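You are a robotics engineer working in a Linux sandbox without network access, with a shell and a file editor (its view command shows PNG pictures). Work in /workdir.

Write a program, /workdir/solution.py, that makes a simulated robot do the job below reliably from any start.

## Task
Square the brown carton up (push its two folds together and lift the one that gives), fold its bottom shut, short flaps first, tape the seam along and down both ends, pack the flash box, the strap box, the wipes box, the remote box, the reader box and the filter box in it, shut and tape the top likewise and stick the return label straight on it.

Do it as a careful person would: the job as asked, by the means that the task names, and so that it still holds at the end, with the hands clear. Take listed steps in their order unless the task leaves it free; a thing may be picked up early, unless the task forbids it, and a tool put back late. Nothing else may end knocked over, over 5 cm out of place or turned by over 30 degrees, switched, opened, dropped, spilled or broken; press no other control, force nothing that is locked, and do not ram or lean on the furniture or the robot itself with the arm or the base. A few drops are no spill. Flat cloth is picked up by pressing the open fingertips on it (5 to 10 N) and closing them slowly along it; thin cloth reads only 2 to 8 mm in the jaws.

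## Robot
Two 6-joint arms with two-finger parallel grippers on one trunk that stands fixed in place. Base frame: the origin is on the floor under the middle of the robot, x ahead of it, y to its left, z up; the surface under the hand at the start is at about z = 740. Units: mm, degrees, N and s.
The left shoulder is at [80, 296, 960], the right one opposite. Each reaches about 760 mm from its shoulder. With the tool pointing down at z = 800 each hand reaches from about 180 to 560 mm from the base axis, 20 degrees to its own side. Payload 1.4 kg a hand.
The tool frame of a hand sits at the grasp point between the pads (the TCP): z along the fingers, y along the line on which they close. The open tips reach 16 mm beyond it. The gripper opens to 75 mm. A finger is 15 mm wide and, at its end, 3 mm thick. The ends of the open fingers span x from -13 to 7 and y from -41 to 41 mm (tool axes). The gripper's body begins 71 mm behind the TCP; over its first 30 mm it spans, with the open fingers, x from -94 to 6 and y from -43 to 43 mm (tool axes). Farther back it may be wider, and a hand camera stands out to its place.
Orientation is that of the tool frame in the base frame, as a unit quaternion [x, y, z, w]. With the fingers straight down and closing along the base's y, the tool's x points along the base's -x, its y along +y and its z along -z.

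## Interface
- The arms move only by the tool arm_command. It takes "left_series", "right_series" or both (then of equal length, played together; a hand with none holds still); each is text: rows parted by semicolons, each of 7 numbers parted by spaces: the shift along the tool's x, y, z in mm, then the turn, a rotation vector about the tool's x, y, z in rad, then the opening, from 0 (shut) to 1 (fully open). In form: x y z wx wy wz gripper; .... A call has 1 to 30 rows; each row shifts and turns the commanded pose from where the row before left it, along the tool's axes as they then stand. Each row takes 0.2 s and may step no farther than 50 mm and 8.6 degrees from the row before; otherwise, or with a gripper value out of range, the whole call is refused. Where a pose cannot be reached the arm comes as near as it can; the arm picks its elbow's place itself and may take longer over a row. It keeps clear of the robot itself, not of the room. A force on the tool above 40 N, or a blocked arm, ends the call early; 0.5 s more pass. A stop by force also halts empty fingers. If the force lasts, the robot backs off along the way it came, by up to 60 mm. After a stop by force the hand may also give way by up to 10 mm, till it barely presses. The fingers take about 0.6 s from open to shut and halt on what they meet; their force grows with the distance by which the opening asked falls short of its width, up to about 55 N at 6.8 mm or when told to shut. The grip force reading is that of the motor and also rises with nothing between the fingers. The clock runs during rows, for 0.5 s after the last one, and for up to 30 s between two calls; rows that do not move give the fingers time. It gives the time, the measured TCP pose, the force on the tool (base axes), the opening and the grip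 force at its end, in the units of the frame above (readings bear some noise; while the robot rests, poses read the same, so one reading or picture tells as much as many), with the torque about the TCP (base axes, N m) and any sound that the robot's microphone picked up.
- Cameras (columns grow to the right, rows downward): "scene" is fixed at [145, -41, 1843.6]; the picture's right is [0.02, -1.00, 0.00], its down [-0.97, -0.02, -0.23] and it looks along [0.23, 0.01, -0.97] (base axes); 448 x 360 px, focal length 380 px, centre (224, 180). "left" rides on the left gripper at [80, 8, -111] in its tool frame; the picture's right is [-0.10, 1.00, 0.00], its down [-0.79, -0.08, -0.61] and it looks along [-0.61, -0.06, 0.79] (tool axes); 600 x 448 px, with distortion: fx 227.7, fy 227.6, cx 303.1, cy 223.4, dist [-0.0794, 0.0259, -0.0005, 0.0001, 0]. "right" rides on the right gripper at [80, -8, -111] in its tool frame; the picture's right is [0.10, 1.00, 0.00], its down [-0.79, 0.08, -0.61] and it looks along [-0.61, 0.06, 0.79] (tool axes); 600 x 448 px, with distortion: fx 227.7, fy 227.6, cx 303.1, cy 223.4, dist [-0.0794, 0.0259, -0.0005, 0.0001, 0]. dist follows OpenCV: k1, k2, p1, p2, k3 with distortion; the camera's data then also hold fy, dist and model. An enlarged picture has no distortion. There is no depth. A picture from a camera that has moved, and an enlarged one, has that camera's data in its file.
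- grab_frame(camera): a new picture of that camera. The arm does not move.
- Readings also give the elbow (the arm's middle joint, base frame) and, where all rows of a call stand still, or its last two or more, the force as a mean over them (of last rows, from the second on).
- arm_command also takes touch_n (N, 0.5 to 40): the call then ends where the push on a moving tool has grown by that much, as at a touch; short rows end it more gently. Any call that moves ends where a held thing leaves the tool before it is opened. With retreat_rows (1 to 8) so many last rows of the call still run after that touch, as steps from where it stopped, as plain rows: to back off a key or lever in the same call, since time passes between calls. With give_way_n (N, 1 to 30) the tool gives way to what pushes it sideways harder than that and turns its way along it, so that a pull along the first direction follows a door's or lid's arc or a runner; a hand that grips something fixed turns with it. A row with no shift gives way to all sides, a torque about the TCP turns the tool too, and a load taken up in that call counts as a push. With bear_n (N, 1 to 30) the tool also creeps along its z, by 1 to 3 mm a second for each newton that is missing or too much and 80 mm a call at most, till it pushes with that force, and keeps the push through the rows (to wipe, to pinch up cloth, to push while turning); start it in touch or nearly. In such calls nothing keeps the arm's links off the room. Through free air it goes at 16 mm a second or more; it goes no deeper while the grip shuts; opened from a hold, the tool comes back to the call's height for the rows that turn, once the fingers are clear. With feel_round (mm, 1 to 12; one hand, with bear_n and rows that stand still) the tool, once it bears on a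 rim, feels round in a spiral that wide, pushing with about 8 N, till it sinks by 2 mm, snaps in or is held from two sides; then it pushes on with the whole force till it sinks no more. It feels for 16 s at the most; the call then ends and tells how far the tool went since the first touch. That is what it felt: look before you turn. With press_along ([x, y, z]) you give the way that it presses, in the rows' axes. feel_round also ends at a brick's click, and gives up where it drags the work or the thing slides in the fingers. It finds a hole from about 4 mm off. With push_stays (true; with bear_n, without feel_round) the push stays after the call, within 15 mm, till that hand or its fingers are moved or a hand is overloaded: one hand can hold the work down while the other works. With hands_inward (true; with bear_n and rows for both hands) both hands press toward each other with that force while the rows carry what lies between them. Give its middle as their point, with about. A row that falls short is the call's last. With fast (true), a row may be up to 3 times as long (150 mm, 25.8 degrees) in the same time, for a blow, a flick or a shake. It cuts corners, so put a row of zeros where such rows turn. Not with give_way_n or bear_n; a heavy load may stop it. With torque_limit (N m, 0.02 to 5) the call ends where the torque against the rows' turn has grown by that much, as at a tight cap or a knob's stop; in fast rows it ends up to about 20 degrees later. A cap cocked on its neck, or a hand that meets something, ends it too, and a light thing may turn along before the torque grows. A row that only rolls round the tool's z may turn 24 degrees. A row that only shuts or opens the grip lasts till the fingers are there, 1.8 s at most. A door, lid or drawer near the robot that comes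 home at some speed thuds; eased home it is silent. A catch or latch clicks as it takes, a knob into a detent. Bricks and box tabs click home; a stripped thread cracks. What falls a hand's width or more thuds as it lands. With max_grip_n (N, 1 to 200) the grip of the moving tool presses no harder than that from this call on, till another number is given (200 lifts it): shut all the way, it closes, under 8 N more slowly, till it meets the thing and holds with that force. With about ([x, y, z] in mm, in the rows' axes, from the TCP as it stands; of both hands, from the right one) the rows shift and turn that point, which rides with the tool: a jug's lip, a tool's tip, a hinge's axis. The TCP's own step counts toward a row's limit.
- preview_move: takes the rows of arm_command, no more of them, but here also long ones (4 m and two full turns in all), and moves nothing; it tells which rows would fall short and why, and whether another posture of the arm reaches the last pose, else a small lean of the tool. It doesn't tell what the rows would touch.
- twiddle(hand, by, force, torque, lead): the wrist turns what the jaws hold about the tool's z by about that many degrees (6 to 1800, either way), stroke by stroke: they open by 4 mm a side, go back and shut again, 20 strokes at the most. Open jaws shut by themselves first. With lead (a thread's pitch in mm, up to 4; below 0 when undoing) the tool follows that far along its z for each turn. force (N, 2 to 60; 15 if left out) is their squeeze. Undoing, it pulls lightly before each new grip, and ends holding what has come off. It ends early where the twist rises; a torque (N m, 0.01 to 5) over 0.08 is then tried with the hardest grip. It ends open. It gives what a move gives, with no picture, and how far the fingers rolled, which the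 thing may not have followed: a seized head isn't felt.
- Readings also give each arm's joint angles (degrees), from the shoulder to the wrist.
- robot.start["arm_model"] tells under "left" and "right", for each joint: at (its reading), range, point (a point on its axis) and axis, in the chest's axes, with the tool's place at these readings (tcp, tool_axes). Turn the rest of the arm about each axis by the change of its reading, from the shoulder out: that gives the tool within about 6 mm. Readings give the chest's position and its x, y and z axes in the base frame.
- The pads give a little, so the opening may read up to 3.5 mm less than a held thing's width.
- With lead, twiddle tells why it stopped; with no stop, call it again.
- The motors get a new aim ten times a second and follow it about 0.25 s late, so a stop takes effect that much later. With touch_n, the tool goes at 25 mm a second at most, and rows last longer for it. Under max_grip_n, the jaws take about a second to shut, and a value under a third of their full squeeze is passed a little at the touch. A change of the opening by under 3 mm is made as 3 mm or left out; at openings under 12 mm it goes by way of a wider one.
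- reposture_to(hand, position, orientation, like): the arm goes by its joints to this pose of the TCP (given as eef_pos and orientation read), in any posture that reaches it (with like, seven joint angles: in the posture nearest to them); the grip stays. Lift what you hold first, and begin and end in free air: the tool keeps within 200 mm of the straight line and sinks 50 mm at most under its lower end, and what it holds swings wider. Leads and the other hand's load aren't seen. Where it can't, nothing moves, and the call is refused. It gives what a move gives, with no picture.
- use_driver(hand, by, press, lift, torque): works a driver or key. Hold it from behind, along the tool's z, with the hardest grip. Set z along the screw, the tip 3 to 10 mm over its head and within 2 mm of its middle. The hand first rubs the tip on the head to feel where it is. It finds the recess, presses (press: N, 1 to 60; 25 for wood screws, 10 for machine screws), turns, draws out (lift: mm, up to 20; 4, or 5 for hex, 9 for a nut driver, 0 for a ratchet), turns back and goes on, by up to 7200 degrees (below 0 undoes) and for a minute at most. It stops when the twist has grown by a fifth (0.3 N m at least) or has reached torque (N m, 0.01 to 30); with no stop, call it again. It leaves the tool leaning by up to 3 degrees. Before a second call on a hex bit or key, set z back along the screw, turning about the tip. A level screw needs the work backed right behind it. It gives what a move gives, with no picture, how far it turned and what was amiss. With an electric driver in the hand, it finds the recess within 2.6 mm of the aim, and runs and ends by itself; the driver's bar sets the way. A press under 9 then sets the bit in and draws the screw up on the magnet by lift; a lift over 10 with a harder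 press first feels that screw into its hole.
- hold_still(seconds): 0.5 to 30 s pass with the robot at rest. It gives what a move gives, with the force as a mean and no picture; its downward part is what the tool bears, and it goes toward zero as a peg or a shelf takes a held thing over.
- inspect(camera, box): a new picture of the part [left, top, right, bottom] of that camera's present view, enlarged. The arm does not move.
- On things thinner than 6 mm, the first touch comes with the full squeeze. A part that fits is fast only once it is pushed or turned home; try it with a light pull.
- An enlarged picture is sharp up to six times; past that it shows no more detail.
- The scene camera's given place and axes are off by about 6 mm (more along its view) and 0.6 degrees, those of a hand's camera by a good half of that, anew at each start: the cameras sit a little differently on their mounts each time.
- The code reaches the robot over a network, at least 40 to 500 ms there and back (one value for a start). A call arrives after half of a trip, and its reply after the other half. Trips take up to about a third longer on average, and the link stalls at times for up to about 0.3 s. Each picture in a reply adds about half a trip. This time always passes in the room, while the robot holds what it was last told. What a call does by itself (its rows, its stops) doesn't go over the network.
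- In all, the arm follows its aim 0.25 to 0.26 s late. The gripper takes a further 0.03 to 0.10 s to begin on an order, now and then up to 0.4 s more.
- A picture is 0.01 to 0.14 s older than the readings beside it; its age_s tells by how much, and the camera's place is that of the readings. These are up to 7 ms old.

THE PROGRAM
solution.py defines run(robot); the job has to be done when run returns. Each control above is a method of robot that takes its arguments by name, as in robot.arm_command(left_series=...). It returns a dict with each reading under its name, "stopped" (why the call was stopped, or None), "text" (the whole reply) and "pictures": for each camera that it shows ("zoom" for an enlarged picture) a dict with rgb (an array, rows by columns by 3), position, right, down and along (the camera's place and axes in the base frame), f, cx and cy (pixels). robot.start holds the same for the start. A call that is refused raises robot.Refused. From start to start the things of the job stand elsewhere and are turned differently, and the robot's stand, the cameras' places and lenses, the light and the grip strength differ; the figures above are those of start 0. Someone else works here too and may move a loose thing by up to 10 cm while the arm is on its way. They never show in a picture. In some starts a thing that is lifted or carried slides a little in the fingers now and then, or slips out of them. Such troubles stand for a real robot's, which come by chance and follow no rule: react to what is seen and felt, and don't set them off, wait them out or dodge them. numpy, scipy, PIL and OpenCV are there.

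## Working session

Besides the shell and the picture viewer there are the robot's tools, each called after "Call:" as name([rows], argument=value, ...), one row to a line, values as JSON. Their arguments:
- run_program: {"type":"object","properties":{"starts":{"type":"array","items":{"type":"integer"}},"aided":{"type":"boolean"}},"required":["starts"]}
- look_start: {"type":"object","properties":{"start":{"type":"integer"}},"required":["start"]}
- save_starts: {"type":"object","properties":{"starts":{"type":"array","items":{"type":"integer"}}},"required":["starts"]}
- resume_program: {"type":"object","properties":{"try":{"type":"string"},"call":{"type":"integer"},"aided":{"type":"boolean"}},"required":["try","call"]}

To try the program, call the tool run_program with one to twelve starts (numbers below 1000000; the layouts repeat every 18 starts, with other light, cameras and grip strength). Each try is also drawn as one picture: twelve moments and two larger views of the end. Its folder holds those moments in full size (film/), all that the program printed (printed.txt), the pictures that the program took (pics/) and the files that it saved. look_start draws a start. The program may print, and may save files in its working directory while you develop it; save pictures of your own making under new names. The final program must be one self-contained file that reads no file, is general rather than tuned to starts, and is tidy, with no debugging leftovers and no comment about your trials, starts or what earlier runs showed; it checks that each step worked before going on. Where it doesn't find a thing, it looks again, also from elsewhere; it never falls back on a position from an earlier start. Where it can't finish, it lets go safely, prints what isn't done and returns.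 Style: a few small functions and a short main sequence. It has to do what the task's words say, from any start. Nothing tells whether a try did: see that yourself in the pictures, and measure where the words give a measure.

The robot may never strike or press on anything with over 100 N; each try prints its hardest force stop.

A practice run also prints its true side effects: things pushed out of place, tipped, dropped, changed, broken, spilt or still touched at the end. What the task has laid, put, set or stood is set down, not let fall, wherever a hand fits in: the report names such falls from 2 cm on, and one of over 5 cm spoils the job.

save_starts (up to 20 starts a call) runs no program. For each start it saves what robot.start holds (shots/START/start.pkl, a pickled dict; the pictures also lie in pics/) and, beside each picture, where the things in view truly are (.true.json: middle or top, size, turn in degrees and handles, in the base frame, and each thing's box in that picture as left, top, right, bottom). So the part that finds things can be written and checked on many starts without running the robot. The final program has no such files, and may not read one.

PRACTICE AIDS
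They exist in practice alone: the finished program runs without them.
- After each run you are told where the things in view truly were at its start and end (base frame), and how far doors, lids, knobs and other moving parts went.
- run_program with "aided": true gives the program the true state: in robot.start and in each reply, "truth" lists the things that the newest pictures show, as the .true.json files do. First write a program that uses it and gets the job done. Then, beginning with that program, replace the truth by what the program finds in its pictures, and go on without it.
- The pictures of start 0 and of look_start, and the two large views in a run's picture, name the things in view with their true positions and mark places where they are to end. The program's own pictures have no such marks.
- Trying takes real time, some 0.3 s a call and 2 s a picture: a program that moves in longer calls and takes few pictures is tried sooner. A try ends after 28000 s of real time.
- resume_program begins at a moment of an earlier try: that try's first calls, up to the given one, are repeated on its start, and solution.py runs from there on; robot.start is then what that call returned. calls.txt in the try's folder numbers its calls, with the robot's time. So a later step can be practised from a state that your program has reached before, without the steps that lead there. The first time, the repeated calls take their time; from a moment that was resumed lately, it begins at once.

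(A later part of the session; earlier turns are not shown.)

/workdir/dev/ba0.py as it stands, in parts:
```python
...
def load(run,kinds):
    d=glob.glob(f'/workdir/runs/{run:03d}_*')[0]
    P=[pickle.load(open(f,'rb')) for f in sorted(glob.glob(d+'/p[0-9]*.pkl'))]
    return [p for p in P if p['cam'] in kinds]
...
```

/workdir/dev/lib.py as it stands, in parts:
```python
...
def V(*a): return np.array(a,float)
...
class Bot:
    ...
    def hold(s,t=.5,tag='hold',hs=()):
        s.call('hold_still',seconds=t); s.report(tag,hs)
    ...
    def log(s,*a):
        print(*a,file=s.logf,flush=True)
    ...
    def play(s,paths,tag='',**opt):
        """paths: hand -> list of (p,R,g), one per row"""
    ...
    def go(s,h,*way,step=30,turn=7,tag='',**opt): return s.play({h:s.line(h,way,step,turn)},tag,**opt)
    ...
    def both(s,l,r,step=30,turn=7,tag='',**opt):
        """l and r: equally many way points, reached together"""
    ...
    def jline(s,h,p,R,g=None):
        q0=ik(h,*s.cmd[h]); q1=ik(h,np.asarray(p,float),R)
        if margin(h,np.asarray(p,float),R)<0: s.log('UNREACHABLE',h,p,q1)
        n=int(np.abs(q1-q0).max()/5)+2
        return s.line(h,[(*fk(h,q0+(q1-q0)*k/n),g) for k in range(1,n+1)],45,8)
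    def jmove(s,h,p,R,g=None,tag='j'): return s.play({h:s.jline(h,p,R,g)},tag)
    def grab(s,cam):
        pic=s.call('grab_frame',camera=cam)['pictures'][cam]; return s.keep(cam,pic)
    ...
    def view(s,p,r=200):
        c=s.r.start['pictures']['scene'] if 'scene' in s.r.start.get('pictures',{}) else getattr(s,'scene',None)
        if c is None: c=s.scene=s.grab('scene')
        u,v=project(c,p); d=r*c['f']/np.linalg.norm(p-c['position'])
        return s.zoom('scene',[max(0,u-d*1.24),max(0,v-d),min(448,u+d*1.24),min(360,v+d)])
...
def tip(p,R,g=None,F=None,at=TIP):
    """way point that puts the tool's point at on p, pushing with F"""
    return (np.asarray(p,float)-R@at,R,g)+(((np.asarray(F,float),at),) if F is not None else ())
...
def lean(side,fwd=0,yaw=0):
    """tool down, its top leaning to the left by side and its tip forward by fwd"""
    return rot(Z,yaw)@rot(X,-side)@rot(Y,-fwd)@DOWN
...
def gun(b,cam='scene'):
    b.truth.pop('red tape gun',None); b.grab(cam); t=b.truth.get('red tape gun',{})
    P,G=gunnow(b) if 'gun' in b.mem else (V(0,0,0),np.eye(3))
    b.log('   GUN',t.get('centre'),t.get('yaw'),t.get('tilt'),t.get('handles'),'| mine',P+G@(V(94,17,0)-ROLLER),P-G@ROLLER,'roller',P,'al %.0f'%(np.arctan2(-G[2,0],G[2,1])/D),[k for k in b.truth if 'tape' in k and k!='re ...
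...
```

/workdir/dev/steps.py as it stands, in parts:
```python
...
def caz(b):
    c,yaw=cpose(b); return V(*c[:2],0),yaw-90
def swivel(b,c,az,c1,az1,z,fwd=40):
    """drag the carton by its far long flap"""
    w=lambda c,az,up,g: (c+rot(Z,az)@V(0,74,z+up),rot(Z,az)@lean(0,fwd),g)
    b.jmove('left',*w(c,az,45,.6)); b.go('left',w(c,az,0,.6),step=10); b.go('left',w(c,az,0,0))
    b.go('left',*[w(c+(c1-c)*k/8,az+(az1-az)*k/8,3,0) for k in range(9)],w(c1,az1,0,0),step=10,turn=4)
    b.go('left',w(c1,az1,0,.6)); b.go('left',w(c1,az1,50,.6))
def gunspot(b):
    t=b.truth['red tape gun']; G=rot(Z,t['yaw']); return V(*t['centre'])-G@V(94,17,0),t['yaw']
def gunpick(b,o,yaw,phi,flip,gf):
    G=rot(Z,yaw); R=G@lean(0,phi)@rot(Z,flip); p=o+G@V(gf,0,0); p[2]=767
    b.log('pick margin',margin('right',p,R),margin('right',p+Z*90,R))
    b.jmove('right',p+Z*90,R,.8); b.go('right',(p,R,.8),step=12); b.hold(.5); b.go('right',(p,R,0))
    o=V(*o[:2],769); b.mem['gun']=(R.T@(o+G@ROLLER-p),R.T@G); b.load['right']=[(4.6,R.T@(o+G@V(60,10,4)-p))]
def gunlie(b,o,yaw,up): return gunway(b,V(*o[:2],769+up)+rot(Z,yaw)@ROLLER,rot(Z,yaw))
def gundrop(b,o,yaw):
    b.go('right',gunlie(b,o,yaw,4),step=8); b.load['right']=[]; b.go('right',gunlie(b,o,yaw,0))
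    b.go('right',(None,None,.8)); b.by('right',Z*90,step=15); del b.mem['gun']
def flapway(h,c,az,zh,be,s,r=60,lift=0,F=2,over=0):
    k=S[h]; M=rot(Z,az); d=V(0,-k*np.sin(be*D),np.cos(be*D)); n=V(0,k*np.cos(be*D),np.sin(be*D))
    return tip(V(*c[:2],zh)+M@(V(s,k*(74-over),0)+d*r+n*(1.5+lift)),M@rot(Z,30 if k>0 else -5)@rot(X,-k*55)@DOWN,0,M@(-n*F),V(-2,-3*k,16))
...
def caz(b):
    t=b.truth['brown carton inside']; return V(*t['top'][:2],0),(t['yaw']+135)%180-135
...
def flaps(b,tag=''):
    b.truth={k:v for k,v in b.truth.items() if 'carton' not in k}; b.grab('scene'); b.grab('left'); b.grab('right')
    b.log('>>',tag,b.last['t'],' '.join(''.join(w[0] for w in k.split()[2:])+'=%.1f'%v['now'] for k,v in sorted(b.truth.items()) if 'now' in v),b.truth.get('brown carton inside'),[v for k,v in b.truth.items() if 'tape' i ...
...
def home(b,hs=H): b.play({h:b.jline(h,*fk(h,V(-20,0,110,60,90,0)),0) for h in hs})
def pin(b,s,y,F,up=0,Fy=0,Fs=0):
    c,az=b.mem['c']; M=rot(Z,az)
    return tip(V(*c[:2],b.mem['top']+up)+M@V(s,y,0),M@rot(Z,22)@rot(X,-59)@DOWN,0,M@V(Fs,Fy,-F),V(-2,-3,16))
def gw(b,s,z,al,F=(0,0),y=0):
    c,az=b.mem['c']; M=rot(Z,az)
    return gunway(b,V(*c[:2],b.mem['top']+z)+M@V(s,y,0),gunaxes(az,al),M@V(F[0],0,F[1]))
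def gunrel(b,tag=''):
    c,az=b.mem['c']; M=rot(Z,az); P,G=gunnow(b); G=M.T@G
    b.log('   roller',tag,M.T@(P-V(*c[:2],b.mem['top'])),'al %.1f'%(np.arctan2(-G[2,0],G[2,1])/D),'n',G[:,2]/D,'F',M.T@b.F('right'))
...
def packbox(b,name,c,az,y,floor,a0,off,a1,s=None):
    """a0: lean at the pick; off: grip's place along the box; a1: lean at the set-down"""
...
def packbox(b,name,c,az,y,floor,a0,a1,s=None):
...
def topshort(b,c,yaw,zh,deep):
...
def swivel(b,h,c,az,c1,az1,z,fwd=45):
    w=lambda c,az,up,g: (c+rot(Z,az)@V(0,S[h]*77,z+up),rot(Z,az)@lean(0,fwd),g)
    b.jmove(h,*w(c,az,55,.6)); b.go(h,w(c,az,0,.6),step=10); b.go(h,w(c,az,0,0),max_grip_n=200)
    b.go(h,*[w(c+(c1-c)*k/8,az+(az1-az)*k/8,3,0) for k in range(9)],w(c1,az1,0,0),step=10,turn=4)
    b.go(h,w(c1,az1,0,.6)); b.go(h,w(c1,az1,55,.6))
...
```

View /workdir/pics/m.png

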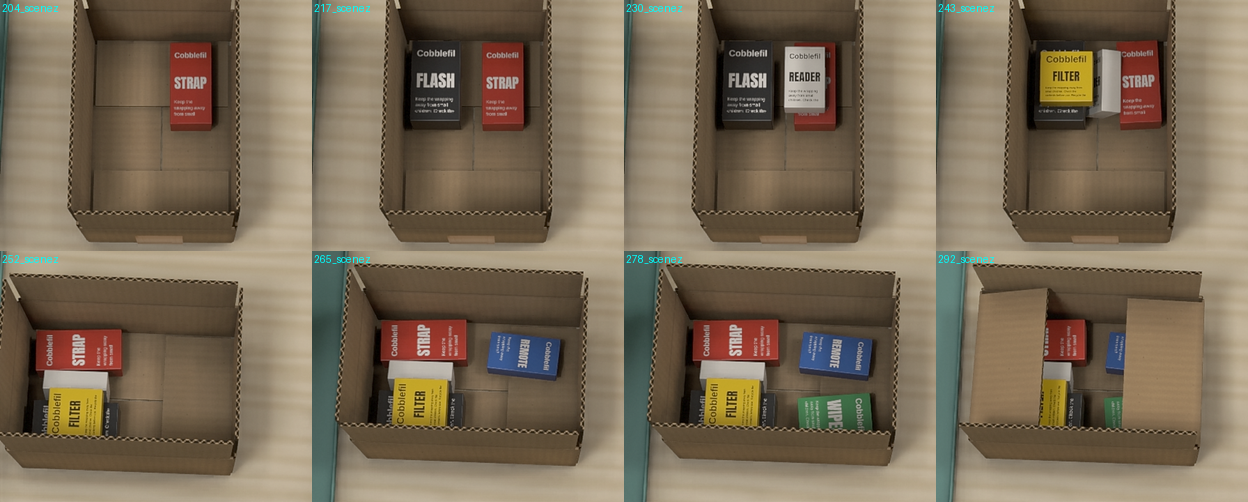

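```bash
cd /workdir; cat >> dev/steps.py <<'E'
def presser(c,az,s,y,z,F,a=25,tl=-4):
    M=rot(Z,az); return tip(V(*c[:2],z)+M@V(s,y,0),lean(tl,a,az),0,M@V(*F))
def planq(b,c,az,zh=843):
    L,R=H; fw=lambda h,be,s,**k: flapway(h,c,az,zh,be,s,**k)
    b.play({L:b.jline(L,*presser(c,az,-58,28,950,(0,0,0))[:3]),R:b.jline(R,*fw(R,0,-15,r=100,lift=35,F=0)[:3])})
    b.go(L,presser(c,az,-58,28,875,(0,0,0)),presser(c,az,-52,28,845,(0,0,-3)),presser(c,az,-50,28,826,(0,0,-13)),step=8); flaps(b,'short held')
    b.go(R,*[fw(R,0,-15,r=66,lift=l,F=0) for l in(20,2)],step=10)
    b.go(R,*[fw(R,be,-15,r=63,F=4.5) for be in(0,8,15,22,30)],step=8); flaps(b,'30')
    b.go(R,*[fw(R,be,np.interp(be,(30,80),(-15,15)),r=60,F=5.5) for be in(45,60,75,90)],fw(R,90,15,r=60,F=12),step=8); flaps(b,'90')
    b.go(L,presser(c,az,-52,28,850,(0,0,0)),presser(c,az,-70,32,950,(0,0,0)),step=12)
    b.jmove(L,*fw(L,0,-15,r=120,lift=45,F=0)[:3]); flaps(b,'left out')
    b.go(L,*[fw(L,0,-15,r=66,lift=l,F=0) for l in(20,2)],step=10)
    b.go(L,*[fw(L,be,-15,r=63,F=4.5) for be in(0,8,15,22,30)],step=8); flaps(b,'30')
    b.go(L,*[fw(L,be,np.interp(be,(30,80),(-15,-33)),r=63,F=5.5) for be in(45,60,75,90)],step=8); flaps(b,'90')
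E
cat > dev/exp.py <<'E'
from steps import *
def run(robot):
    b=Bot(robot); b.grab('scene'); c,az=caz(b,0); e=V(0,2,0)
    for a in(('flash',31,748,28,32,17),('strap',-31,748,28,32,17),('wipes',-29,780,12,24,10,50),('remote',33,788,12,24,10,50)):
        c,az=packbox(b,a[0],c+e,az,*a[1:])
    home(b); swivel(b,'right',c,az,V(385,25,0),90,900); home(b); b.view(c+Z*800,130); c,az=caz(b,-90); b.log(c,az)
    for a in(('reader',31,748,20,26,17,48),('filter',-29,748,20,26,17,48)):
        if abs(az+90)>10: c,az=V(385,25,0),-90
        c,az=packbox(b,a[0],c+e,az,*a[1:])
    if abs(az+90)>10: c,az=V(385,25,0),-90
    home(b); topshort(b,c,az+90,839,dict(right=140,left=100)); home(b); b.view(c+Z*800,130)
    swivel(b,'left',c,az,V(450,40,0),-22,900); home(b); b.view(c+Z*800,160); c,az=caz(b,-22); b.log(c,az)
    if abs(az+22)>10: c,az=V(450,40,0),-22
    b.hold(); planq(b,c+V(0,5,0),az); b.view(c+Z*800,160)
E
cd dev; python3 dry.py 78 189
```

```text
#326 t=576.1  l tip[416.4  78.7 815.6] e[ -6.9   9.3 -24.7] r[4.9 2.  1.1] F[0. 0. 0.] w0.0 q[ 12  37 111  11  44  34]  
```

Call:
resume_program(try="078_start0", call=189, aided=true)

```text
start 0: the program ran to its end; ended at 660 s after 141 calls; force stops 0; side effects: rt carton back top is still touched; rt carton front top is still touched; picture: runs/085_start0/film.png
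truly, at the start (base frame, mm): brown carton middle [400.0, 5.0, 742.0], turned -90.0 degrees; flash box middle [530.0, 314.0, 764.0], turned -90.0 degrees; brown carton inside top [355.0, 5.0, 818.0], turned -90.0 degrees; strap box middle [530.0, 224.0, 760.0], turned -90.0 degrees; wipes box middle [325.0, 314.0, 758.0], turned -90.0 degrees; remote box middle [317.0, 224.0, 757.0], turned -90.0 degrees; reader box middle [420.0, 224.0, 755.0], turned -90.0 degrees; filter box middle [425.0, 314.0, 754.0], turned -90.0 degrees; return label middle [474.0, -510.0, 815.0], turned -90.0 degrees; brown carton front bottom flap middle [311.0, 5.0, 742.0], turned to 0.0 degrees (shut 90.0, open 0.0); brown carton left bottom flap middle [315.0, 40.0, 748.0], turned to 0.0 degrees (shut 90.0, open 0.0); brown carton back bottom flap middle [311.0, -145.0, 751.0], turned to 0.0 degrees (shut 90.0, open 0.0); brown carton left wall middle [400.0, 40.0, 748.0], turned to 2.0 degrees (shut 90.0, open 0.0); brown carton back wall middle [400.0, -145.0, 751.0], turned to 178.0 degrees (shut 90.0, open 0.0); loan tray middle [425.0, 270.0, 746.0], turned -90.0 degrees; brown carton front top flap middle [489.0, 5.0, 742.0], turned to 0.0 degrees (shut 90.0, open 0.0)
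truly, at the end (base frame, mm): brown carton middle [480.0, 122.0, 792.0], turned -21.0 degrees; reader box middle [510.0, 67.0, 758.0], turned -113.0 degrees; return label middle [474.0, -510.0, 815.0], turned -90.0 degrees; brown carton back top flap middle [438.0, 15.0, 843.0], turned to 90.3 degrees (shut 90.0, open 0.0); brown carton front top flap middle [467.0, 87.0, 843.0], turned to 90.3 degrees (shut 90.0, open 0.0); brown carton left top flap middle [384.0, 78.0, 839.0], turned to 90.0 degrees (shut 90.0, open 0.0); brown carton back wall middle [424.0, -21.0, 792.0], turned to 89.9 degrees (shut 90.0, open 0.0); brown carton right top flap middle [521.0, 24.0, 839.0], turned to 90.3 degrees (shut 90.0, open 0.0); brown carton left wall middle [348.0, 91.0, 792.0], turned to 90.1 degrees (shut 90.0, open 0.0); brown carton right wall middle [557.0, 10.0, 792.0], turned to 90.1 degrees (shut 90.0, open 0.0); loan tray middle [424.0, 276.0, 746.0], turned -91.0 degrees; carton leaflet middle [730.0, -70.0, 873.0], turned -90.0 degrees; red tape gun middle [308.0, -334.0, 769.0], turned 80.0 degrees
truly, parts that move: brown carton front bottom flap turns from 90 (shut) to 0 (open) degrees: 0 at the start, 0 to 90.2 on the way, 90 at the end; brown carton left bottom flap turns from 90 (shut) to 0 (open) degrees: 0 at the start, 0 to 89.8 on the way, 89.7 at the end; brown carton back bottom flap turns from 90 (shut) to 0 (open) degrees: 0 at the start, 0 to 90.2 on the way, 90 at the end; brown carton left wall turns from 90 (shut) to 0 (open) degrees: 2 at the start, 2 to 90.1 on the way, 90.1 at the end; brown carton back wall turns from 90 (shut) to 0 (open) degrees: 178 at the start, 89.9 to 178 on the way, 89.9 at the end; brown carton front top flap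 turns from 90 (shut) to 0 (open) degrees: 0 at the start, -0.5 to 90.3 on the way, 90.3 at the end; brown carton back top flap turns from 90 (shut) to 0 (open) degrees: 0.5 at the start, 0.5 to 90.4 on the way, 90.3 at the end; brown carton right top flap turns from 90 (shut) to 0 (open) degrees: 1.1 at the start, 1 to 145.3 on the way, 90.3 at the end
```

```bash
cd /workdir; tools/l 200 | grep -E '>>|left the tool|leant|CLIP|rror' | sed "s/{'name.*'top'//; s/'size.*138.0\], //" | cut -c1-220; tools/pm.py -k scenez -c 5 -s .6
```

```text
>> flash carton [406. -2. 0.] 0.0 box [53. 35. 767.] -89.0 0
>> strap carton [407. -2. 0.] 0.0 box [52. -39. 763.] -89.0 0
>> wipes carton [406. -3. 0.] 1.0 box [51.6 -22.9 793.] -90.0 0
>> remote carton [406. -3. 0.] 1.0 box [48.3 19.2 800.] -89.0 0
>> reader carton [396. 24. 0.] -92.0 box [47.7 36.7 758.] 269.0 0
>> filter carton [396. 24. 0.] -92.0 box [47.2 -33.4 757.] -88.0 0
>> 588.0 bbf=90.0 lbf=89.7 ltf=108.9 lw=90.1 rbf=89.7 rtf=145.3 rw=90.1 : [396.0, 24.0, 748.0], 'yaw': -92.0} []
>> 593.8 btf=0.5 bw=89.9 ftf=0.5 ltf=64.9 lw=90.1 rtf=87.8 rw=90.1 : [396.0, 24.0, 748.0], 'yaw': -92.0} []
>> short held 631.4 bbf=90.0 btf=0.5 bw=89.9 fbf=90.0 ftf=1.4 lbf=89.7 ltf=109.1 lw=90.1 rtf=87.7 None []
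>> 30 636.6 bbf=90.0 btf=26.0 bw=89.9 fbf=90.0 ftf=1.4 ltf=109.1 lw=90.1 rtf=87.7 None []
>> 90 641.1 bbf=90.0 btf=90.4 bw=89.9 fbf=90.0 ftf=1.4 ltf=109.1 lw=90.1 rtf=90.4 None []
>> left out 649.1 bbf=90.0 btf=90.3 bw=89.9 fbf=90.0 ftf=1.4 ltf=90.0 lw=90.1 rtf=90.3 None []
>> 30 654.7 bbf=90.0 btf=90.3 bw=89.9 fbf=90.0 ftf=36.0 ltf=90.0 lw=90.1 rtf=90.3 None []
>> 90 658.7 bbf=90.0 btf=90.3 bw=89.9 fbf=90.0 ftf=90.3 ltf=90.0 lw=90.1 rtf=90.3 None []
/workdir/runs/085_start0 (1340, 432) 10
```

View /workdir/pics/m.png

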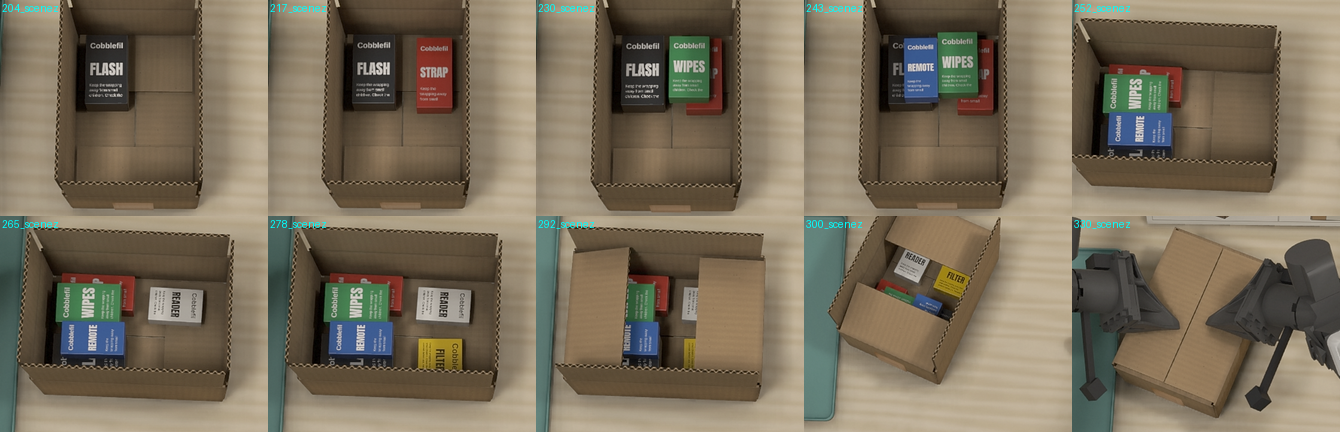

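```bash
cd /workdir; for r in 062 073 074; do echo == $r; sed 's/  */ /g; s/\[ /[/g; s/ \]/]/g' runs/${r}_start0/log.txt | sed 's/ e\[[^]]*\] r\[[^]]*\]//' | cut -c1-150 | grep -v '^ *CARTON' | tail -42; done | head -110; tail -4 runs/085_start0/log.txt | cut -c1-200
```

```text
== 062
#65 t=112.5 l tip[412.6 45.3 1033.6] F[-1.2 1.1 -2.1] w0.0 q[32 22 65 72 70 -52] 
#65 t=112.5 r tip[415.4 -50.1 1035.6] F[-1.5 -1.4 -0.7] w0.0 q[30 21 66 72 67 -54] 
>> 112.5 bbf=0.0 bw=91.3 fbf=0.4 lbf=87.4 ltf=0.0 lw=88.7 rbf=86.6 rtf=-0.0 rw=88.7 {'name': 'brown carton inside', 'top': [412.0, -4.0, 911.0], 'size
#69 t=119.4 l tip[318.7 393.1 933.7] F[1.5 0.7 0.5] w0.0 q[-19 0 112 59 90 4] 
#69 t=119.4 r tip[321.1 -391.4 936.] F[1.1 0.2 1.2] w0.0 q[-21 0 111 58 89 4] 
 GUN [425.0, -355.0, 769.0] 10.0 0 [[336.0, -388.0, 769.0]] | mine [-144.5 50.5 0.] [-238.5 33.5 0.] roller [0. 0. 0.] al -0 []
pick margin 56.448066225903546 46.57980035935968
#71 t=121.7 j r tip[385.5 -380.6 840.8] F[-1.9 -0.3 0.2] w60.5 q[-14 18 112 40 85 -19] 
#72 t=124.2 r tip[385.6 -379.4 755.3] F[0.1 -0.1 2.2] w60.5 q[-14 30 119 22 85 -19] 
#74 t=126.7 r tip[385.2 -378.3 754.6] F[-2. 0.5 3.2] w21.8 q[-14 30 119 22 85 -19] 
#75 t=131.1 r tip[318.3 -378. 781.] F[1. -0.2 -4.7] w21.8 q[-15 15 134 31 80 -90] 
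#76 t=132.6 r tip[320.1 -377.8 760.1] F[0.8 -0.3 -2.6] w21.8 q[-15 19 136 25 80 -91] 
#77 t=133.5 r tip[320.3 -376.9 756.6] F[0.5 -2. 5.3] w21.8 q[-15 19 136 25 79 -91] 
#78 t=134.8 r tip[318.9 -376.4 754.2] F[0.3 -0.6 0.6] w59.8 q[-15 20 136 25 80 -91] 
#79 t=136.7 r tip[314.9 -375.5 839.] F[0.2 0.3 -0.7] w59.8 q[-15 6 129 46 80 -91] 
#80 t=141.4 j r tip[299.9 -160.8 933.] F[-0.9 0.2 -0.6] w59.8 q[29 0 113 58 89 3] 
 GUN [309.0, -328.0, 769.0] 79.0 0 [[309.0, -423.0, 769.0]] | mine [-144.5 50.5 0.] [-238.5 33.5 0.] roller [0. 0. 0.] al -0 []
#82 t=144.8 r tip[319.6 -391.7 934.7] F[1.9 -0.8 0.9] w0.0 q[-20 0 112 58 89 4] 
#84 t=150.6 j l tip[483.6 -16.1 1017.6] F[-2.3 0.3 -0.8] w44.9 q[24 36 58 54 42 -46] 
#85 t=152.3 l tip[485.5 -17.2 971.5] F[1.5 0.2 0.3] w44.9 q[25 36 68 44 42 -47] 
#86 t=153.4 l tip[485.2 -17.7 971.3] F[-0.1 0.1 0.5] w2.7 q[24 36 69 44 42 -47] 
#87 t=159.4 l tip[499.9 85.5 972.2] F[1. -0.2 2.4] w2.7 q[28 10 110 6 94 6] 
#88 t=160.5 l tip[499.7 85.6 971.1] F[0.1 0.7 0.3] w44.5 q[28 10 110 6 95 6] 
#89 t=161.6 l tip[499.9 84.4 1016.2] F[-1.1 1.2 -0.8] w44.5 q[28 8 102 16 95 6] 
#90 t=164.5 l tip[321.9 393.7 934.6] F[1.3 -0.1 0.6] w0.0 q[-19 0 111 59 91 5] 
#93 t=169.3 l tip[477.8 127. 1011.8] F[0.2 0.7 0.] w0.0 q[3 34 67 65 36 20] 
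#93 t=169.3 r tip[395.6 -77.8 1010.4] F[1. 0.4 0.4] w0.0 q[12 -2 120 19 50 60] 
#94 t=171.3 l tip[468.5 98.5 974.1] F[2.2 0.4 0.3] w0.0 q[6 32 80 50 37 26] 
#94 t=171.3 r tip[405.1 -48.4 977.2] F[-0.3 -2. 0.7] w0.0 q[16 3 123 8 54 65] 
#95 t=173.1 l tip[463.7 84.6 969.9] F[3.5 6. 1.6] w0.0 q[8 31 83 45 38 30] 
#95 t=173.1 r tip[414. -32.3 975.2] F[-2.5 -5.5 1.] w0.0 q[19 6 121 6 55 67] 
 bw[479. 85. 866.] lw[345. 55. 866.] rw[553. -26. 866.]
#97 t=174.6 l tip[460.8 72.9 964.3] F[3.8 6.9 3.5] w0.0 q[10 29 87 39 40 33] 
#97 t=174.6 r tip[418.4 -17.9 966.4] F[-2.3 -5.4 2.8] w0.0 q[21 9 119 4 56 68] 
 bw[478. 85. 866.] lw[344. 54. 866.] rw[553. -27. 866.]
#99 t=176.9 l tip[452.1 52.8 941.3] F[3.5 5.1 4.7] w0.0 q[13 28 94 30 42 37] 
#99 t=176.9 r tip[426. 0.2 937.3] F[-2.5 -4.3 3.8] w0.0 q[23 15 118 1 58 70] 
 bw[478. 84. 866.] lw[344. 54. 866.] rw[552. -27. 866.]
#101 t=179.2 l tip[436.8 46.8 920.1] F[1.5 2.4 8.1] w0.0 q[14 27 102 20 42 39] 
#101 t=179.2 r tip[445.4 9.4 919.4] F[-2.7 -0.5 6.5] w0.0 q[23 21 116 -6 57 69] 
 bw[473. 85. 866.] lw[341. 54. 866.] rw[550. -28. 866.]
>> 189.2 bbf=90.3 btf=0.4 bw=89.7 fbf=90.3 ftf=2.1 lbf=90.0 lw=90.3 rbf=90.0 rw=90.3 {'name': 'brown carton inside', 'top': [446.0, 13.0, 911.0], 'siz
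== 073
resumed from /workdir/runs/064_start0/state.pk 122
#123 t=225.7 r tip[595.9 -7.2 1059.8] F[-1.3 -1.2 -4.2] w21.8 q[16 32 75 4 40 -21] 
 roller [139.9 2.8 -47.9] al 82.1 n [0.6 -57.3 -0.6] F [-0.8 -1.6 -4.2]
#124 t=227.2 r tip[584.1 -1.2 1056.8] F[1.5 0.4 -2.6] w21.8 q[17 30 79 3 42 -20] 
 roller [126.8 2.6 -50.7] al 81.9 n [0. -57.3 -0.] F [1.3 0.9 -2.6]
#125 t=229.2 l tip[413.9 12.7 919.] F[-4.2 2.8 13.1] w0.0 q[19 29 103 16 37 39] {'heard': 'rip'}
#125 t=229.2 r tip[577.5 1.7 1055.1] F[10.3 -1.8 -4.6] w22.1 q[18 29 80 3 41 -20] {'heard': 'rip'}
 roller [115.2 2.8 -52.1] al 83.4 n [0.8 -57.3 -0.] F [10.3 2. -4.6]
>> 229.2 bbf=86.3 bw=90.0 fbf=90.3 lbf=90.0 ltf=0.0 lw=90.0 rbf=90.0 {'name': 'brown carton inside', 'top': [447.0, 15.0, 911.0], 'size': [208.0, 138.
#129 t=231.8 r tip[577.4 2.1 1070.5] F[8.6 -2.7 -5.4] w22.1 q[18 29 76 8 41 -20] {'heard': 'rip'}
 roller [114.2 1.3 -36.3] al 83.7 n [0.8 -57.3 0.5] F [9. 0.6 -5.4]
#130 t=233.6 r tip[576.8 2.2 1092.7] F[6.5 -2.9 -5.7] w22.1 q[18 29 71 12 41 -20] {'heard': 'rip'}
 roller [113.9 2. -14.2] al 83.6 n [0.8 -57.3 0.3] F [7.1 -0.4 -5.7]
#131 t=235.6 l tip[412.8 12.2 918.9] F[0.8 0.8 13.8] w0.0 q[19 29 103 16 37 39] 
#131 t=235.6 r tip[583.7 -3. 1099.6] F[-3.2 -1.2 -5.3] w21.8 q[17 29 70 12 42 -21] 
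>> 235.6 bbf=86.2 bw=89.9 fbf=90.3 lbf=90.0 lw=90.1 rbf=90.0 rw=90.1 {'name': 'brown carton inside', 'top': [447.0, 14.0, 911.0], 'size': [208.0, 138.
#137 t=240.3 r tip[543.2 24.4 1124.7] F[2.1 1.2 -3.2] w21.8 q[22 22 75 12 44 -24] 
#138 t=241.7 r tip[543.1 24.5 1116.1] F[-1.6 -0.3 1.5] w21.8 q[22 22 77 11 44 -24] {'heard': 'rip'}
 roller [97.1 1.8 9.] al 77.1 n [0.2 -57.3 0.3] F [-1.4 -0.8 1.5]
#139 t=245.2 r tip[485.5 42.1 1114.] F[1.8 0.3 2.3] w21.8 q[29 9 96 1 53 -28] {'heard': 'rip, rip'}
 roller [65.2 1. 10.3] al 68.3 n [-0.5 -57.3 0.1] F [1.6 0.8 2.3]
#140 t=248.6 r tip[426.4 61.4 1105.2] F[1.9 -0.8 3.2] w21.8 q[38 -1 112 -8 64 -34] {'heard': 'rip, rip'}
 roller [33.3 2. 10.1] al 58.8 n [-0.2 -57.3 -0.2] F [2.1 -0.2 3.2]
>> 248.6 bbf=90.3 bw=89.9 fbf=90.3 lbf=90.2 lw=90.1 rbf=90.2 {'name': 'brown carton inside', 'top': [446.0, 14.0, 911.0], 'size': [208.0, 138.0], 'yaw
== 074
resumed from /workdir/runs/073_start0/state.pk 140
#141 t=253.6 l tip[441. 68.2 917.7] F[-0.9 0.9 13.6] w0.0 q[10 33 95 31 33 30] 
>> 253.6 bbf=90.3 btf=0.9 bw=89.9 fbf=90.3 ftf=0.4 lbf=90.2 ltf=0.0 lw=90.1 {'name': 'brown carton inside', 'top': [447.0, 17.0, 911.0], 'size': [208.
#145 t=259.0 r tip[336.6 91.4 1095.1] F[0.9 -0.2 2.6] w21.8 q[55 -10 126 -16 83 -37] {'heard': 'rip, rip'}
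 roller [-37.1 2.9 11.3] al 50.6 n [-0.6 -57.3 -0.5] F [0.9 0.1 2.6]
#146 t=263.1 r tip[257.4 115.2 1082.9] F[1.2 0.3 2.6] w21.8 q[72 -12 133 -22 101 -41] {'heard': 'rip, rip'}
 roller [-98.3 2.9 12.6] al 42.9 n [-0.3 -57.3 -1.] F [1. 0.7 2.6]
>> 263.1 bbf=90.3 bw=89.9 fbf=90.3 lbf=90.2 lw=90.1 rbf=90.2 {'name': 'brown carton inside', 'top': [447.0, 17.0, 911.0], 'size': [208.0, 138.0], 'yaw
#150 t=267.6 r tip[220.9 128.1 1052.5] F[0.2 0.8 -3.5] w21.8 q[81 -8 138 -33 110 -43] 
#151 t=269.2 l tip[437.4 68.3 914.2] F[3.3 -1.3 20.] w0.0 q[10 33 96 31 33 30] {'heard': 'rip'}
#151 t=269.2 r tip[227.7 125.3 1051.7] F[-9.1 3.2 -4.1] w21.8 q[80 -7 138 -33 110 -45] {'heard': 'rip'}
 roller [-116.9 1.6 -7.7] al 37.7 n [-0.9 -57.3 -1.] F [-9.6 0.2 -4.1]
#152 t=271.9 r tip[228.1 127.3 1010.9] F[-8.1 2.6 -2.4] w21.8 q[80 0 144 -47 110 -46] {'heard': 'rip'}
 roller [-117.2 6.9 -49.4] al 37.8 n [-0.7 -57.3 -2.1] F [-8.5 -0. -2.4]
#153 t=274.7 r tip[259.8 118.1 1031.6] F[-9.1 2.2 -3.5] w22.1 q[70 -7 140 -33 96 -35] {'heard': 'snap'}
 roller [-115.8 8.8 -51.6] al 50.0 n [0.8 -57.3 -1.1] F [-9.3 -0.7 -3.5]
#154 t=276.2 l tip[440.4 67.3 918.2] F[-2.2 1.1 14.3] w0.0 q[10 33 95 30 33 30] 
#154 t=276.2 r tip[242.2 121.8 1031.5] F[0.6 -0.8 -5.3] w21.8 q[73 -8 139 -30 99 -32] 
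#155 t=280.8 r tip[228.3 127.7 1122.4] F[0. -0.7 -5.1] w21.8 q[77 -14 123 -9 103 -32] 
 roller [-152.6 6.8 37.3] al 51.2 n [0. -57.3 -1.1] F [0.2 -0.7 -5.1]
>> 280.8 bbf=90.3 bw=89.9 fbf=90.2 lbf=90.1 lw=90.1 rbf=90.2 {'name': 'brown carton inside', 'top': [447.0, 17.0, 911.0], 'size': [208.0, 138.0], 'yaw
#159 t=283.8 l tip[458.5 115. 974.9] F[-1. 0.5 -1.2] w0.0 q[4 33 80 55 32 18] 
>> 283.8 bbf=90.3 bw=89.9 fbf=90.2 lbf=90.0 lw=90.1 rbf=90.0 {'name': 'brown carton inside', 'top': [447.0, 17.0, 911.0], 'size': [208.0, 138.0], 'yaw
#322 t=654.7  l tip[462.2 101.1 892.4] e[ 9.5  8.8 -2.8] r[ 0.6 -1.   0.7] F[2.8 4.6 2.5] w0.0 q[ 6 34 96 29 38 28]  
>> 30 654.7 bbf=90.0 btf=90.3 bw=89.9 fbf=90.0 ftf=36.0 ltf=90.0 lw=90.1 rtf=90.3 None []
#326 t=658.7  l tip[437.7  74.9 845.7] e[13.7  6.1  4.4] r[ 1.1 -1.9  1.3] F[1.8 2.2 6.6] w0.0 q[ 11  35 108  10  41  35]  
>> 90 658.7 bbf=90.0 btf=90.3 bw=89.9 fbf=90.0 ftf=90.3 ltf=90.0 lw=90.1 rtf=90.3 None []
```

```bash
cd /workdir; sed 's/  */ /g; s/\[ /[/g; s/ \]/]/g' runs/064_start0/log.txt | sed 's/ e\[[^]]*\] r\[[^]]*\]//' | cut -c1-190 | head -30; tail -3 runs/085_start0/calls.txt | cut -c1-150; grep -n 'end\|label' shots/0/pics/*scene.true.json | head -3; python3 -c "
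import json,glob
for f in glob.glob('/workdir/shots/0/**/*scene*true.json',recursive=True):
    for t in json.load(open(f)): 
        if 'label' in t['name'] or 'goal' in t['name']: print(t)
"
```

```text
resumed from /workdir/runs/063_start0/state.pk 118
#119 t=217.2 j r tip[522.2 -187. 1039.3] F[-1. -0.9 -4.5] w21.8 q[2 10 92 30 59 1] 
#120 t=221.1 j r tip[537.7 -5.7 1150.] F[-1.5 -0.4 -5.1] w21.8 q[21 13 84 8 50 -34] 
 GUN [555.0, -45.0, 1118.0] -24.0 89 [[502.0, -22.0, 1193.0]] | mine [562.7 -35.6 1120.9] [508.4 -14.8 1196.7] roller [582.6 -42.9 969.3] al 63 []
 roller [147.5 -0.1 50.8] al 62.8 n [-0.1 -57.3 -0.1] F [-1.3 -0.9 -5.1]
#122 t=224.2 r tip[594.2 -24.8 1059.1] F[-3. -0.1 -5.5] w21.8 q[14 30 77 4 39 -22] 
 GUN [602.0, -57.0, 1019.0] -29.0 89 [[574.0, -44.0, 1109.0]] | mine [608.5 -50.4 1020.8] [580.1 -39.9 1111.4] roller [581.5 -39.4 870.5] al 82 []
 roller [145.1 2.8 -48.] al 81.7 n [-0.1 -57.3 -0.2] F [-1. 0.1 -3.5]
#129 t=229.0 r tip[574.5 -18. 1058.3] F[7. -0.6 -3.4] w21.8 q[15 26 83 2 40 -21] 
 roller [123.8 1.9 -49.7] al 82.1 n [0.4 -57.3 -0.2] F [4.8 -0.2 -4.3]
>> 230.2 bbf=87.0 bw=90.0 fbf=90.3 lbf=90.0 lw=90.0 rbf=90.0 {'name': 'brown carton inside', 'top': [447.0, 16.0, 911.0], 'size': [208.0, 138.0], 'yaw': -18.0} []
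#135 t=233.3 r tip[575.2 -16.8 1083.5] F[3.5 -1.1 -5.6] w21.8 q[16 26 78 8 40 -21] 
 roller [123.9 2.7 -23.9] al 82.0 n [0.2 -57.3 -0.] F [3.7 0.2 -5.6]
>> 233.3 bbf=87.0 bw=90.0 fbf=90.3 lbf=90.0 lw=90.0 rbf=90.0 {'name': 'brown carton inside', 'top': [447.0, 16.0, 911.0], 'size': [208.0, 138.0], 'yaw': -18.0} []
#139 t=240.5 r tip[504.6 -10.7 1079.2] F[5.6 -3.5 -3.3] w21.8 q[25 6 103 1 61 -33] 
 roller [108.6 -40.6 -18.7] al 64.4 n [-6.6 -56.6 5.7] F [6.5 -1.3 -3.3]
>> 240.5 bbf=87.6 bw=90.1 fbf=90.3 lbf=90.0 lw=89.9 rbf=90.0 {'name': 'brown carton inside', 'top': [432.0, 9.0, 911.0], 'size': [208.0, 138.0], 'yaw': -26.0} []
328 659.2 s grab_frame
329 659.5 s grab_frame
330 659.8 s inspect
1:{"time_s": 0.0, "things": [{"name": "brown carton", "centre": [400.0, 5.0, 742.0], "size": [220.0, 101.0, 4.0], "yaw": -90.0, "tilt": 0, "foot_top_z": [740.0, 743.0]}, {"name": "flash box", "centre": [530.0, 314.0, 764.0], "size": [52.0, 88.0, 40.0], "yaw": -90.0, "tilt": 0, "foot_top_z": [744.0, 784.0], "box": [94, 116, 116, 136]}, {"name": "brown carton inside", "top": [355.0, 5.0, 818.0], "size": [208.0, 138.0], "yaw": -90.0}, {"name": "strap box", "centre": [530.0, 224.0, 760.0], "size": [44.0, 90.0, 32.0], "yaw": -90.0, "tilt": 0, "foot_top_z": [744.0, 776.0], "box": [126, 117, 144, 149]}, {"name": "wipes box", "centre": [325.0, 314.0, 758.0], "size": [48.0, 76.0, 28.0], "yaw": -90.0, "tilt": 0, "foot_top_z": [744.0, 772.0], "box": [89, 186, 110, 214]}, {"name": "remote box", "centre": [317.0, 224.0, 757.0], "size": [40.0, 74.0, 26.0], "yaw": -90.0, "tilt": 0, "foot_top_z": [744.0, 770.0], "box": [122, 190, 139, 217]}, {"name": "reader box", "centre": [420.0, 224.0, 755.0], "size": [42.0, 66.0, 22.0], "yaw": -90.0, "tilt": 0, "foot_top_z": [744.0, 766.0], "box": [124, 157, 141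, 181]}, {"name": "filter box", "centre": [425.0, 314.0, 754.0], "size": [54.0, 54.0, 20.0], "yaw": -90.0, "tilt": 0, "foot_top_z": [744.0, 764.0], "box": [102, 159, 109, 177]}, {"name": "return label", "centre": [474.0, -510.0, 815.0], "size": [76.0, 114.0, 0.0], "yaw": -90.0, "tilt": 0, "foot_top_z": [814.0, 816.0], "box": [373, 130, 403, 168]}, {"name": "brown carton front bottom flap", "centre": [311.0, 5.0, 742.0], "handles": [[281.0, 41.0, 742.0]], "moves": "turns", "axis": [0.0, 1.0, 0.0], "pivot": [349.0, 5.0, 742.0], "now": 0.0, "shut_open": [90.0, 0.0], "box": [169, 209, 243, 221]}, {"name": "brown carton left bottom flap", "centre": [315.0, 40.0, 748.0], "handles": [[285.0, 16.0, 749.0]], "moves": "turns", "axis": [0.0, -1.0, 0.03], "pivot": [353.0, 40.0, 748.0], "now": 0.0, "shut_open": [90.0, 0.0], "box": [169, 192, 219, 218]}, {"name": "brown carton back bottom flap", "centre": [311.0, -145.0, 751.0], "handles": [[281.0, -180.0, 751.0]], "moves": "turns", "axis": [0.0, -1.0, 0.0], "pivot": [349.0, -145.0, 751.0], "now": 0.0, "shut_open": [90.0, 0.0], "box": [221, 195, 295, 220]}, {"name": "brown carton left wall", "centre": [400.0, 40.0, 748.0], "moves": "turns", "axis": [-1.0, 0.0, 0.0], "pivot": [400.0, -35.0, 749.0], "now": 2.0, "shut_open": [90.0, 0.0], "box": [169, 161, 204, 193]}, {"name": "brown carton back wall", "centre": [400.0, -145.0, 751.0], "moves": "turns", "axis": [-1.0, 0.0, 0.0], "pivot": [400.0, -255.0, 749.0], "now": 178.0, "shut_open": [90.0, 0.0], "box": [246, 161, 296, 195]}, {"name": "loan tray", "centre": [425.0, 270.0, 746.0], "size": [200.0, 330.0, 12.0], "yaw": -90.0, "tilt": 0, "foot_top_z": [740.0, 752.0], "box": [79, 115, 155, 224]}, {"name": "brown carton front top flap", "centre": [489.0, 5.0, 742.0], "handles": [[519.0, 5.0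, 742.0]], "moves": "turns", "axis": [0.0, -1.0, 0.0], "pivot": [451.0, 5.0, 742.0], "now": 0.0, "shut_open": [90.0, 0.0], "box": [173, 137, 222, 145]}]}Traceback (most recent call last):
  File "<string>", line 5, in <module>
    if 'label' in t['name'] or 'goal' in t['name']: print(t)
                  ~^^^^^^^^
TypeError: string indices must be integers, not 'str'
```

```bash
cd /workdir; cat >> dev/steps.py <<'E'
def stroke(b,y):
    L,R=H; g=lambda s,z,al,F=(0,0): gw(b,s,z,al,F,y)
    b.jmove(R,*gw(b,150,120,55,y=-110)[:3]); b.jmove(R,*g(150,50,62)[:3]); b.go(R,g(150,0,70),g(140,-52,82)); gunrel(b); gun(b)
    b.go(R,g(127,-52,82),step=5); b.both([pin(b,-40,-14,12,Fs=5)],[g(121.5,-52,82,(-9,0))],step=5); gunrel(b)
    b.go(R,g(121.5,-8,82,(-9,0)),step=3); gunrel(b)
    b.both([pin(b,-40,-14,12)],[g(124,16,80)],step=5); b.go(R,g(100,18,76),g(100,11.5,76,(0,-7)),step=4); gunrel(b)
    b.go(R,g(60,11.5,68,(0,-7)),g(30,11.5,58,(0,-7)),step=4); gunrel(b); flaps(b)
    b.go(L,pin(b,-40,-14,0,up=12),pin(b,-20,50,0,up=12),pin(b,-20,50,12),step=10)
    b.go(R,g(-40,11.5,50,(0,-7)),g(-100,11.5,42,(0,-7)),step=4); gunrel(b)
    b.go(R,g(-104,14,42),g(-126,14,40),g(-126,-14,38),step=4)
    b.both([pin(b,-20,50,20,Fs=-5)],[g(-121.5,-14,38,(9,0))],step=5); b.go(R,g(-121.5,-60,38,(9,0)),step=4); gunrel(b)
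    b.go(R,g(-121.5,-60,52,(9,0)),turn=1.5); b.both([pin(b,-20,50,12)],[g(-140,-55,52)],step=5); b.go(R,g(-150,40,50)); flaps(b)
    b.go(L,pin(b,-20,50,0,up=5),pin(b,-20,110,0,up=70))
E
cat > dev/exp.py <<'E'
from steps import *
def run(robot):
    b=Bot(robot); c,az=V(452,50,0),-21; b.mem['c']=(c,az); b.mem['top']=845.5; L,R=H
    b.go(L,pin(b,-40,11,5),pin(b,-40,-14,3),pin(b,-40,-14,12),step=5)
    b.go(R,flapway(R,c,az,843,90,15,F=0,lift=3),flapway(R,c,az,843,90,15,r=10,F=0,lift=90)); home(b,[R]); flaps(b); gun(b)
    o,yaw=gunspot(b); gunpick(b,o,yaw,15,180,50); b.go(R,gunlie(b,o,yaw,40),gunlie(b,o,yaw,230),step=15); b.hold()
    stroke(b,20); home(b,[L])
    b.go(R,gw(b,-100,70,50),gw(b,100,130,55,y=-60)); b.jmove(R,*gunlie(b,o,yaw,230)[:3]); gundrop(b,o,yaw); home(b); b.view(c+Z*800,160); gun(b)
E
cd dev; python3 dry.py 85 326
```

```text
pick margin 47.53296070283852 37.93123193751438
#376 t=754.5  r tip[ 317.6 -393.8  935.9] e[ 0. -0.  0.] r[-0.  0.  0.] F[0. 0. 0.] w0.0 q[-21  -1 112  58  89   4]  
```

Call:
resume_program(try="085_start0", call=326, aided=true)

```text
start 0: the program crashed; ended at 658 s after 0 calls; force stops 0; side effects: rt carton is still touched; rt carton back top is still touched; rt carton front top is still touched; picture: runs/086_start0/film.png
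truly, at the start (base frame, mm): brown carton middle [400.0, 5.0, 742.0], turned -90.0 degrees; flash box middle [530.0, 314.0, 764.0], turned -90.0 degrees; brown carton inside top [355.0, 5.0, 818.0], turned -90.0 degrees; strap box middle [530.0, 224.0, 760.0], turned -90.0 degrees; wipes box middle [325.0, 314.0, 758.0], turned -90.0 degrees; remote box middle [317.0, 224.0, 757.0], turned -90.0 degrees; reader box middle [420.0, 224.0, 755.0], turned -90.0 degrees; filter box middle [425.0, 314.0, 754.0], turned -90.0 degrees; return label middle [474.0, -510.0, 815.0], turned -90.0 degrees; brown carton front bottom flap middle [311.0, 5.0, 742.0], turned to 0.0 degrees (shut 90.0, open 0.0); brown carton left bottom flap middle [315.0, 40.0, 748.0], turned to 0.0 degrees (shut 90.0, open 0.0); brown carton back bottom flap middle [311.0, -145.0, 751.0], turned to 0.0 degrees (shut 90.0, open 0.0); brown carton left wall middle [400.0, 40.0, 748.0], turned to 2.0 degrees (shut 90.0, open 0.0); brown carton back wall middle [400.0, -145.0, 751.0], turned to 178.0 degrees (shut 90.0, open 0.0); loan tray middle [425.0, 270.0, 746.0], turned -90.0 degrees; brown carton front top flap middle [489.0, 5.0, 742.0], turned to 0.0 degrees (shut 90.0, open 0.0)
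truly, at the end (base frame, mm): brown carton middle [476.0, 109.0, 792.0], turned -24.0 degrees; flash box middle [383.0, 29.0, 767.0], turned 67.0 degrees; strap box middle [418.0, 100.0, 763.0], turned 66.0 degrees; wipes box middle [404.0, 83.0, 793.0], turned 69.0 degrees; remote box middle [394.0, 40.0, 800.0], turned 69.0 degrees; reader box middle [503.0, 51.0, 758.0], turned -115.0 degrees; filter box middle [474.0, -12.0, 757.0], turned -112.0 degrees; return label middle [474.0, -510.0, 815.0], turned -90.0 degrees; brown carton back top flap middle [429.0, 4.0, 843.0], turned to 90.3 degrees (shut 90.0, open 0.0); brown carton front top flap middle [474.0, 104.0, 881.0], turned to 7.8 degrees (shut 90.0, open 0.0); brown carton right top flap middle [512.0, 9.0, 839.0], turned to 90.5 degrees (shut 90.0, open 0.0); brown carton left top flap middle [378.0, 69.0, 839.0], turned to 90.0 degrees (shut 90.0, open 0.0); brown carton back wall middle [414.0, -31.0, 792.0], turned to 89.9 degrees (shut 90.0, open 0.0); brown carton front bottom flap middle [461.0, 74.0, 742.0], turned to 90.0 degrees (shut 90.0, open 0.0); brown carton right wall middle [547.0, -7.0, 792.0], turned to 90.1 degrees (shut 90.0, open 0.0); brown carton right bottom flap middle [512.0, 9.0, 745.0], turned to 89.7 degrees (shut 90.0, open 0.0)
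truly, parts that move: brown carton front bottom flap turns from 90 (shut) to 0 (open) degrees: 0 at the start, 0 to 90.2 on the way, 90 at the end; brown carton left bottom flap turns from 90 (shut) to 0 (open) degrees: 0 at the start, 0 to 89.8 on the way, 89.7 at the end; brown carton back bottom flap turns from 90 (shut) to 0 (open) degrees: 0 at the start, 0 to 90.2 on the way, 90 at the end; brown carton left wall turns from 90 (shut) to 0 (open) degrees: 2 at the start, 2 to 90.1 on the way, 90.1 at the end; brown carton back wall turns from 90 (shut) to 0 (open) degrees: 178 at the start, 89.9 to 178 on the way, 89.9 at the end; brown carton front top flap turns from 90 (shut) to 0 (open) degrees: 0 at the start, -0.6 to 15.4 on the way, 7.8 at the end; brown carton back top flap turns from 90 (shut) to 0 (open) degrees: 0.5 at the start, 0.5 to 90.7 on the way, 90.3 at the end; brown carton right top flap turns from 90 (shut) to 0 (open) degrees: 1.1 at the start, -0.8 to 145 on the way, 90.5 at the end
NO STATE FOUND
```

```bash
cd /workdir; tools/l 200 | grep -E '>>|left the tool|leant|CLIP|rror|roller|heard' | sed "s/{'name.*'top'//; s/'size.*138.0\], //; s/tip.*q\[[^]]*\]//" | cut -c1-200; tools/pm.py -k scenez,scene -c 4 -s .9
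```

```text
Traceback (most recent call last):
  File "/workdir/tools/pm.py", line 24, in <module>
    W=max(i.width for i in ims)
ValueError: max() iterable argument is empty
```

View /workdir/pics/m.png

```text
The path /workdir/pics/m.png does not exist. Please provide a valid path.
```

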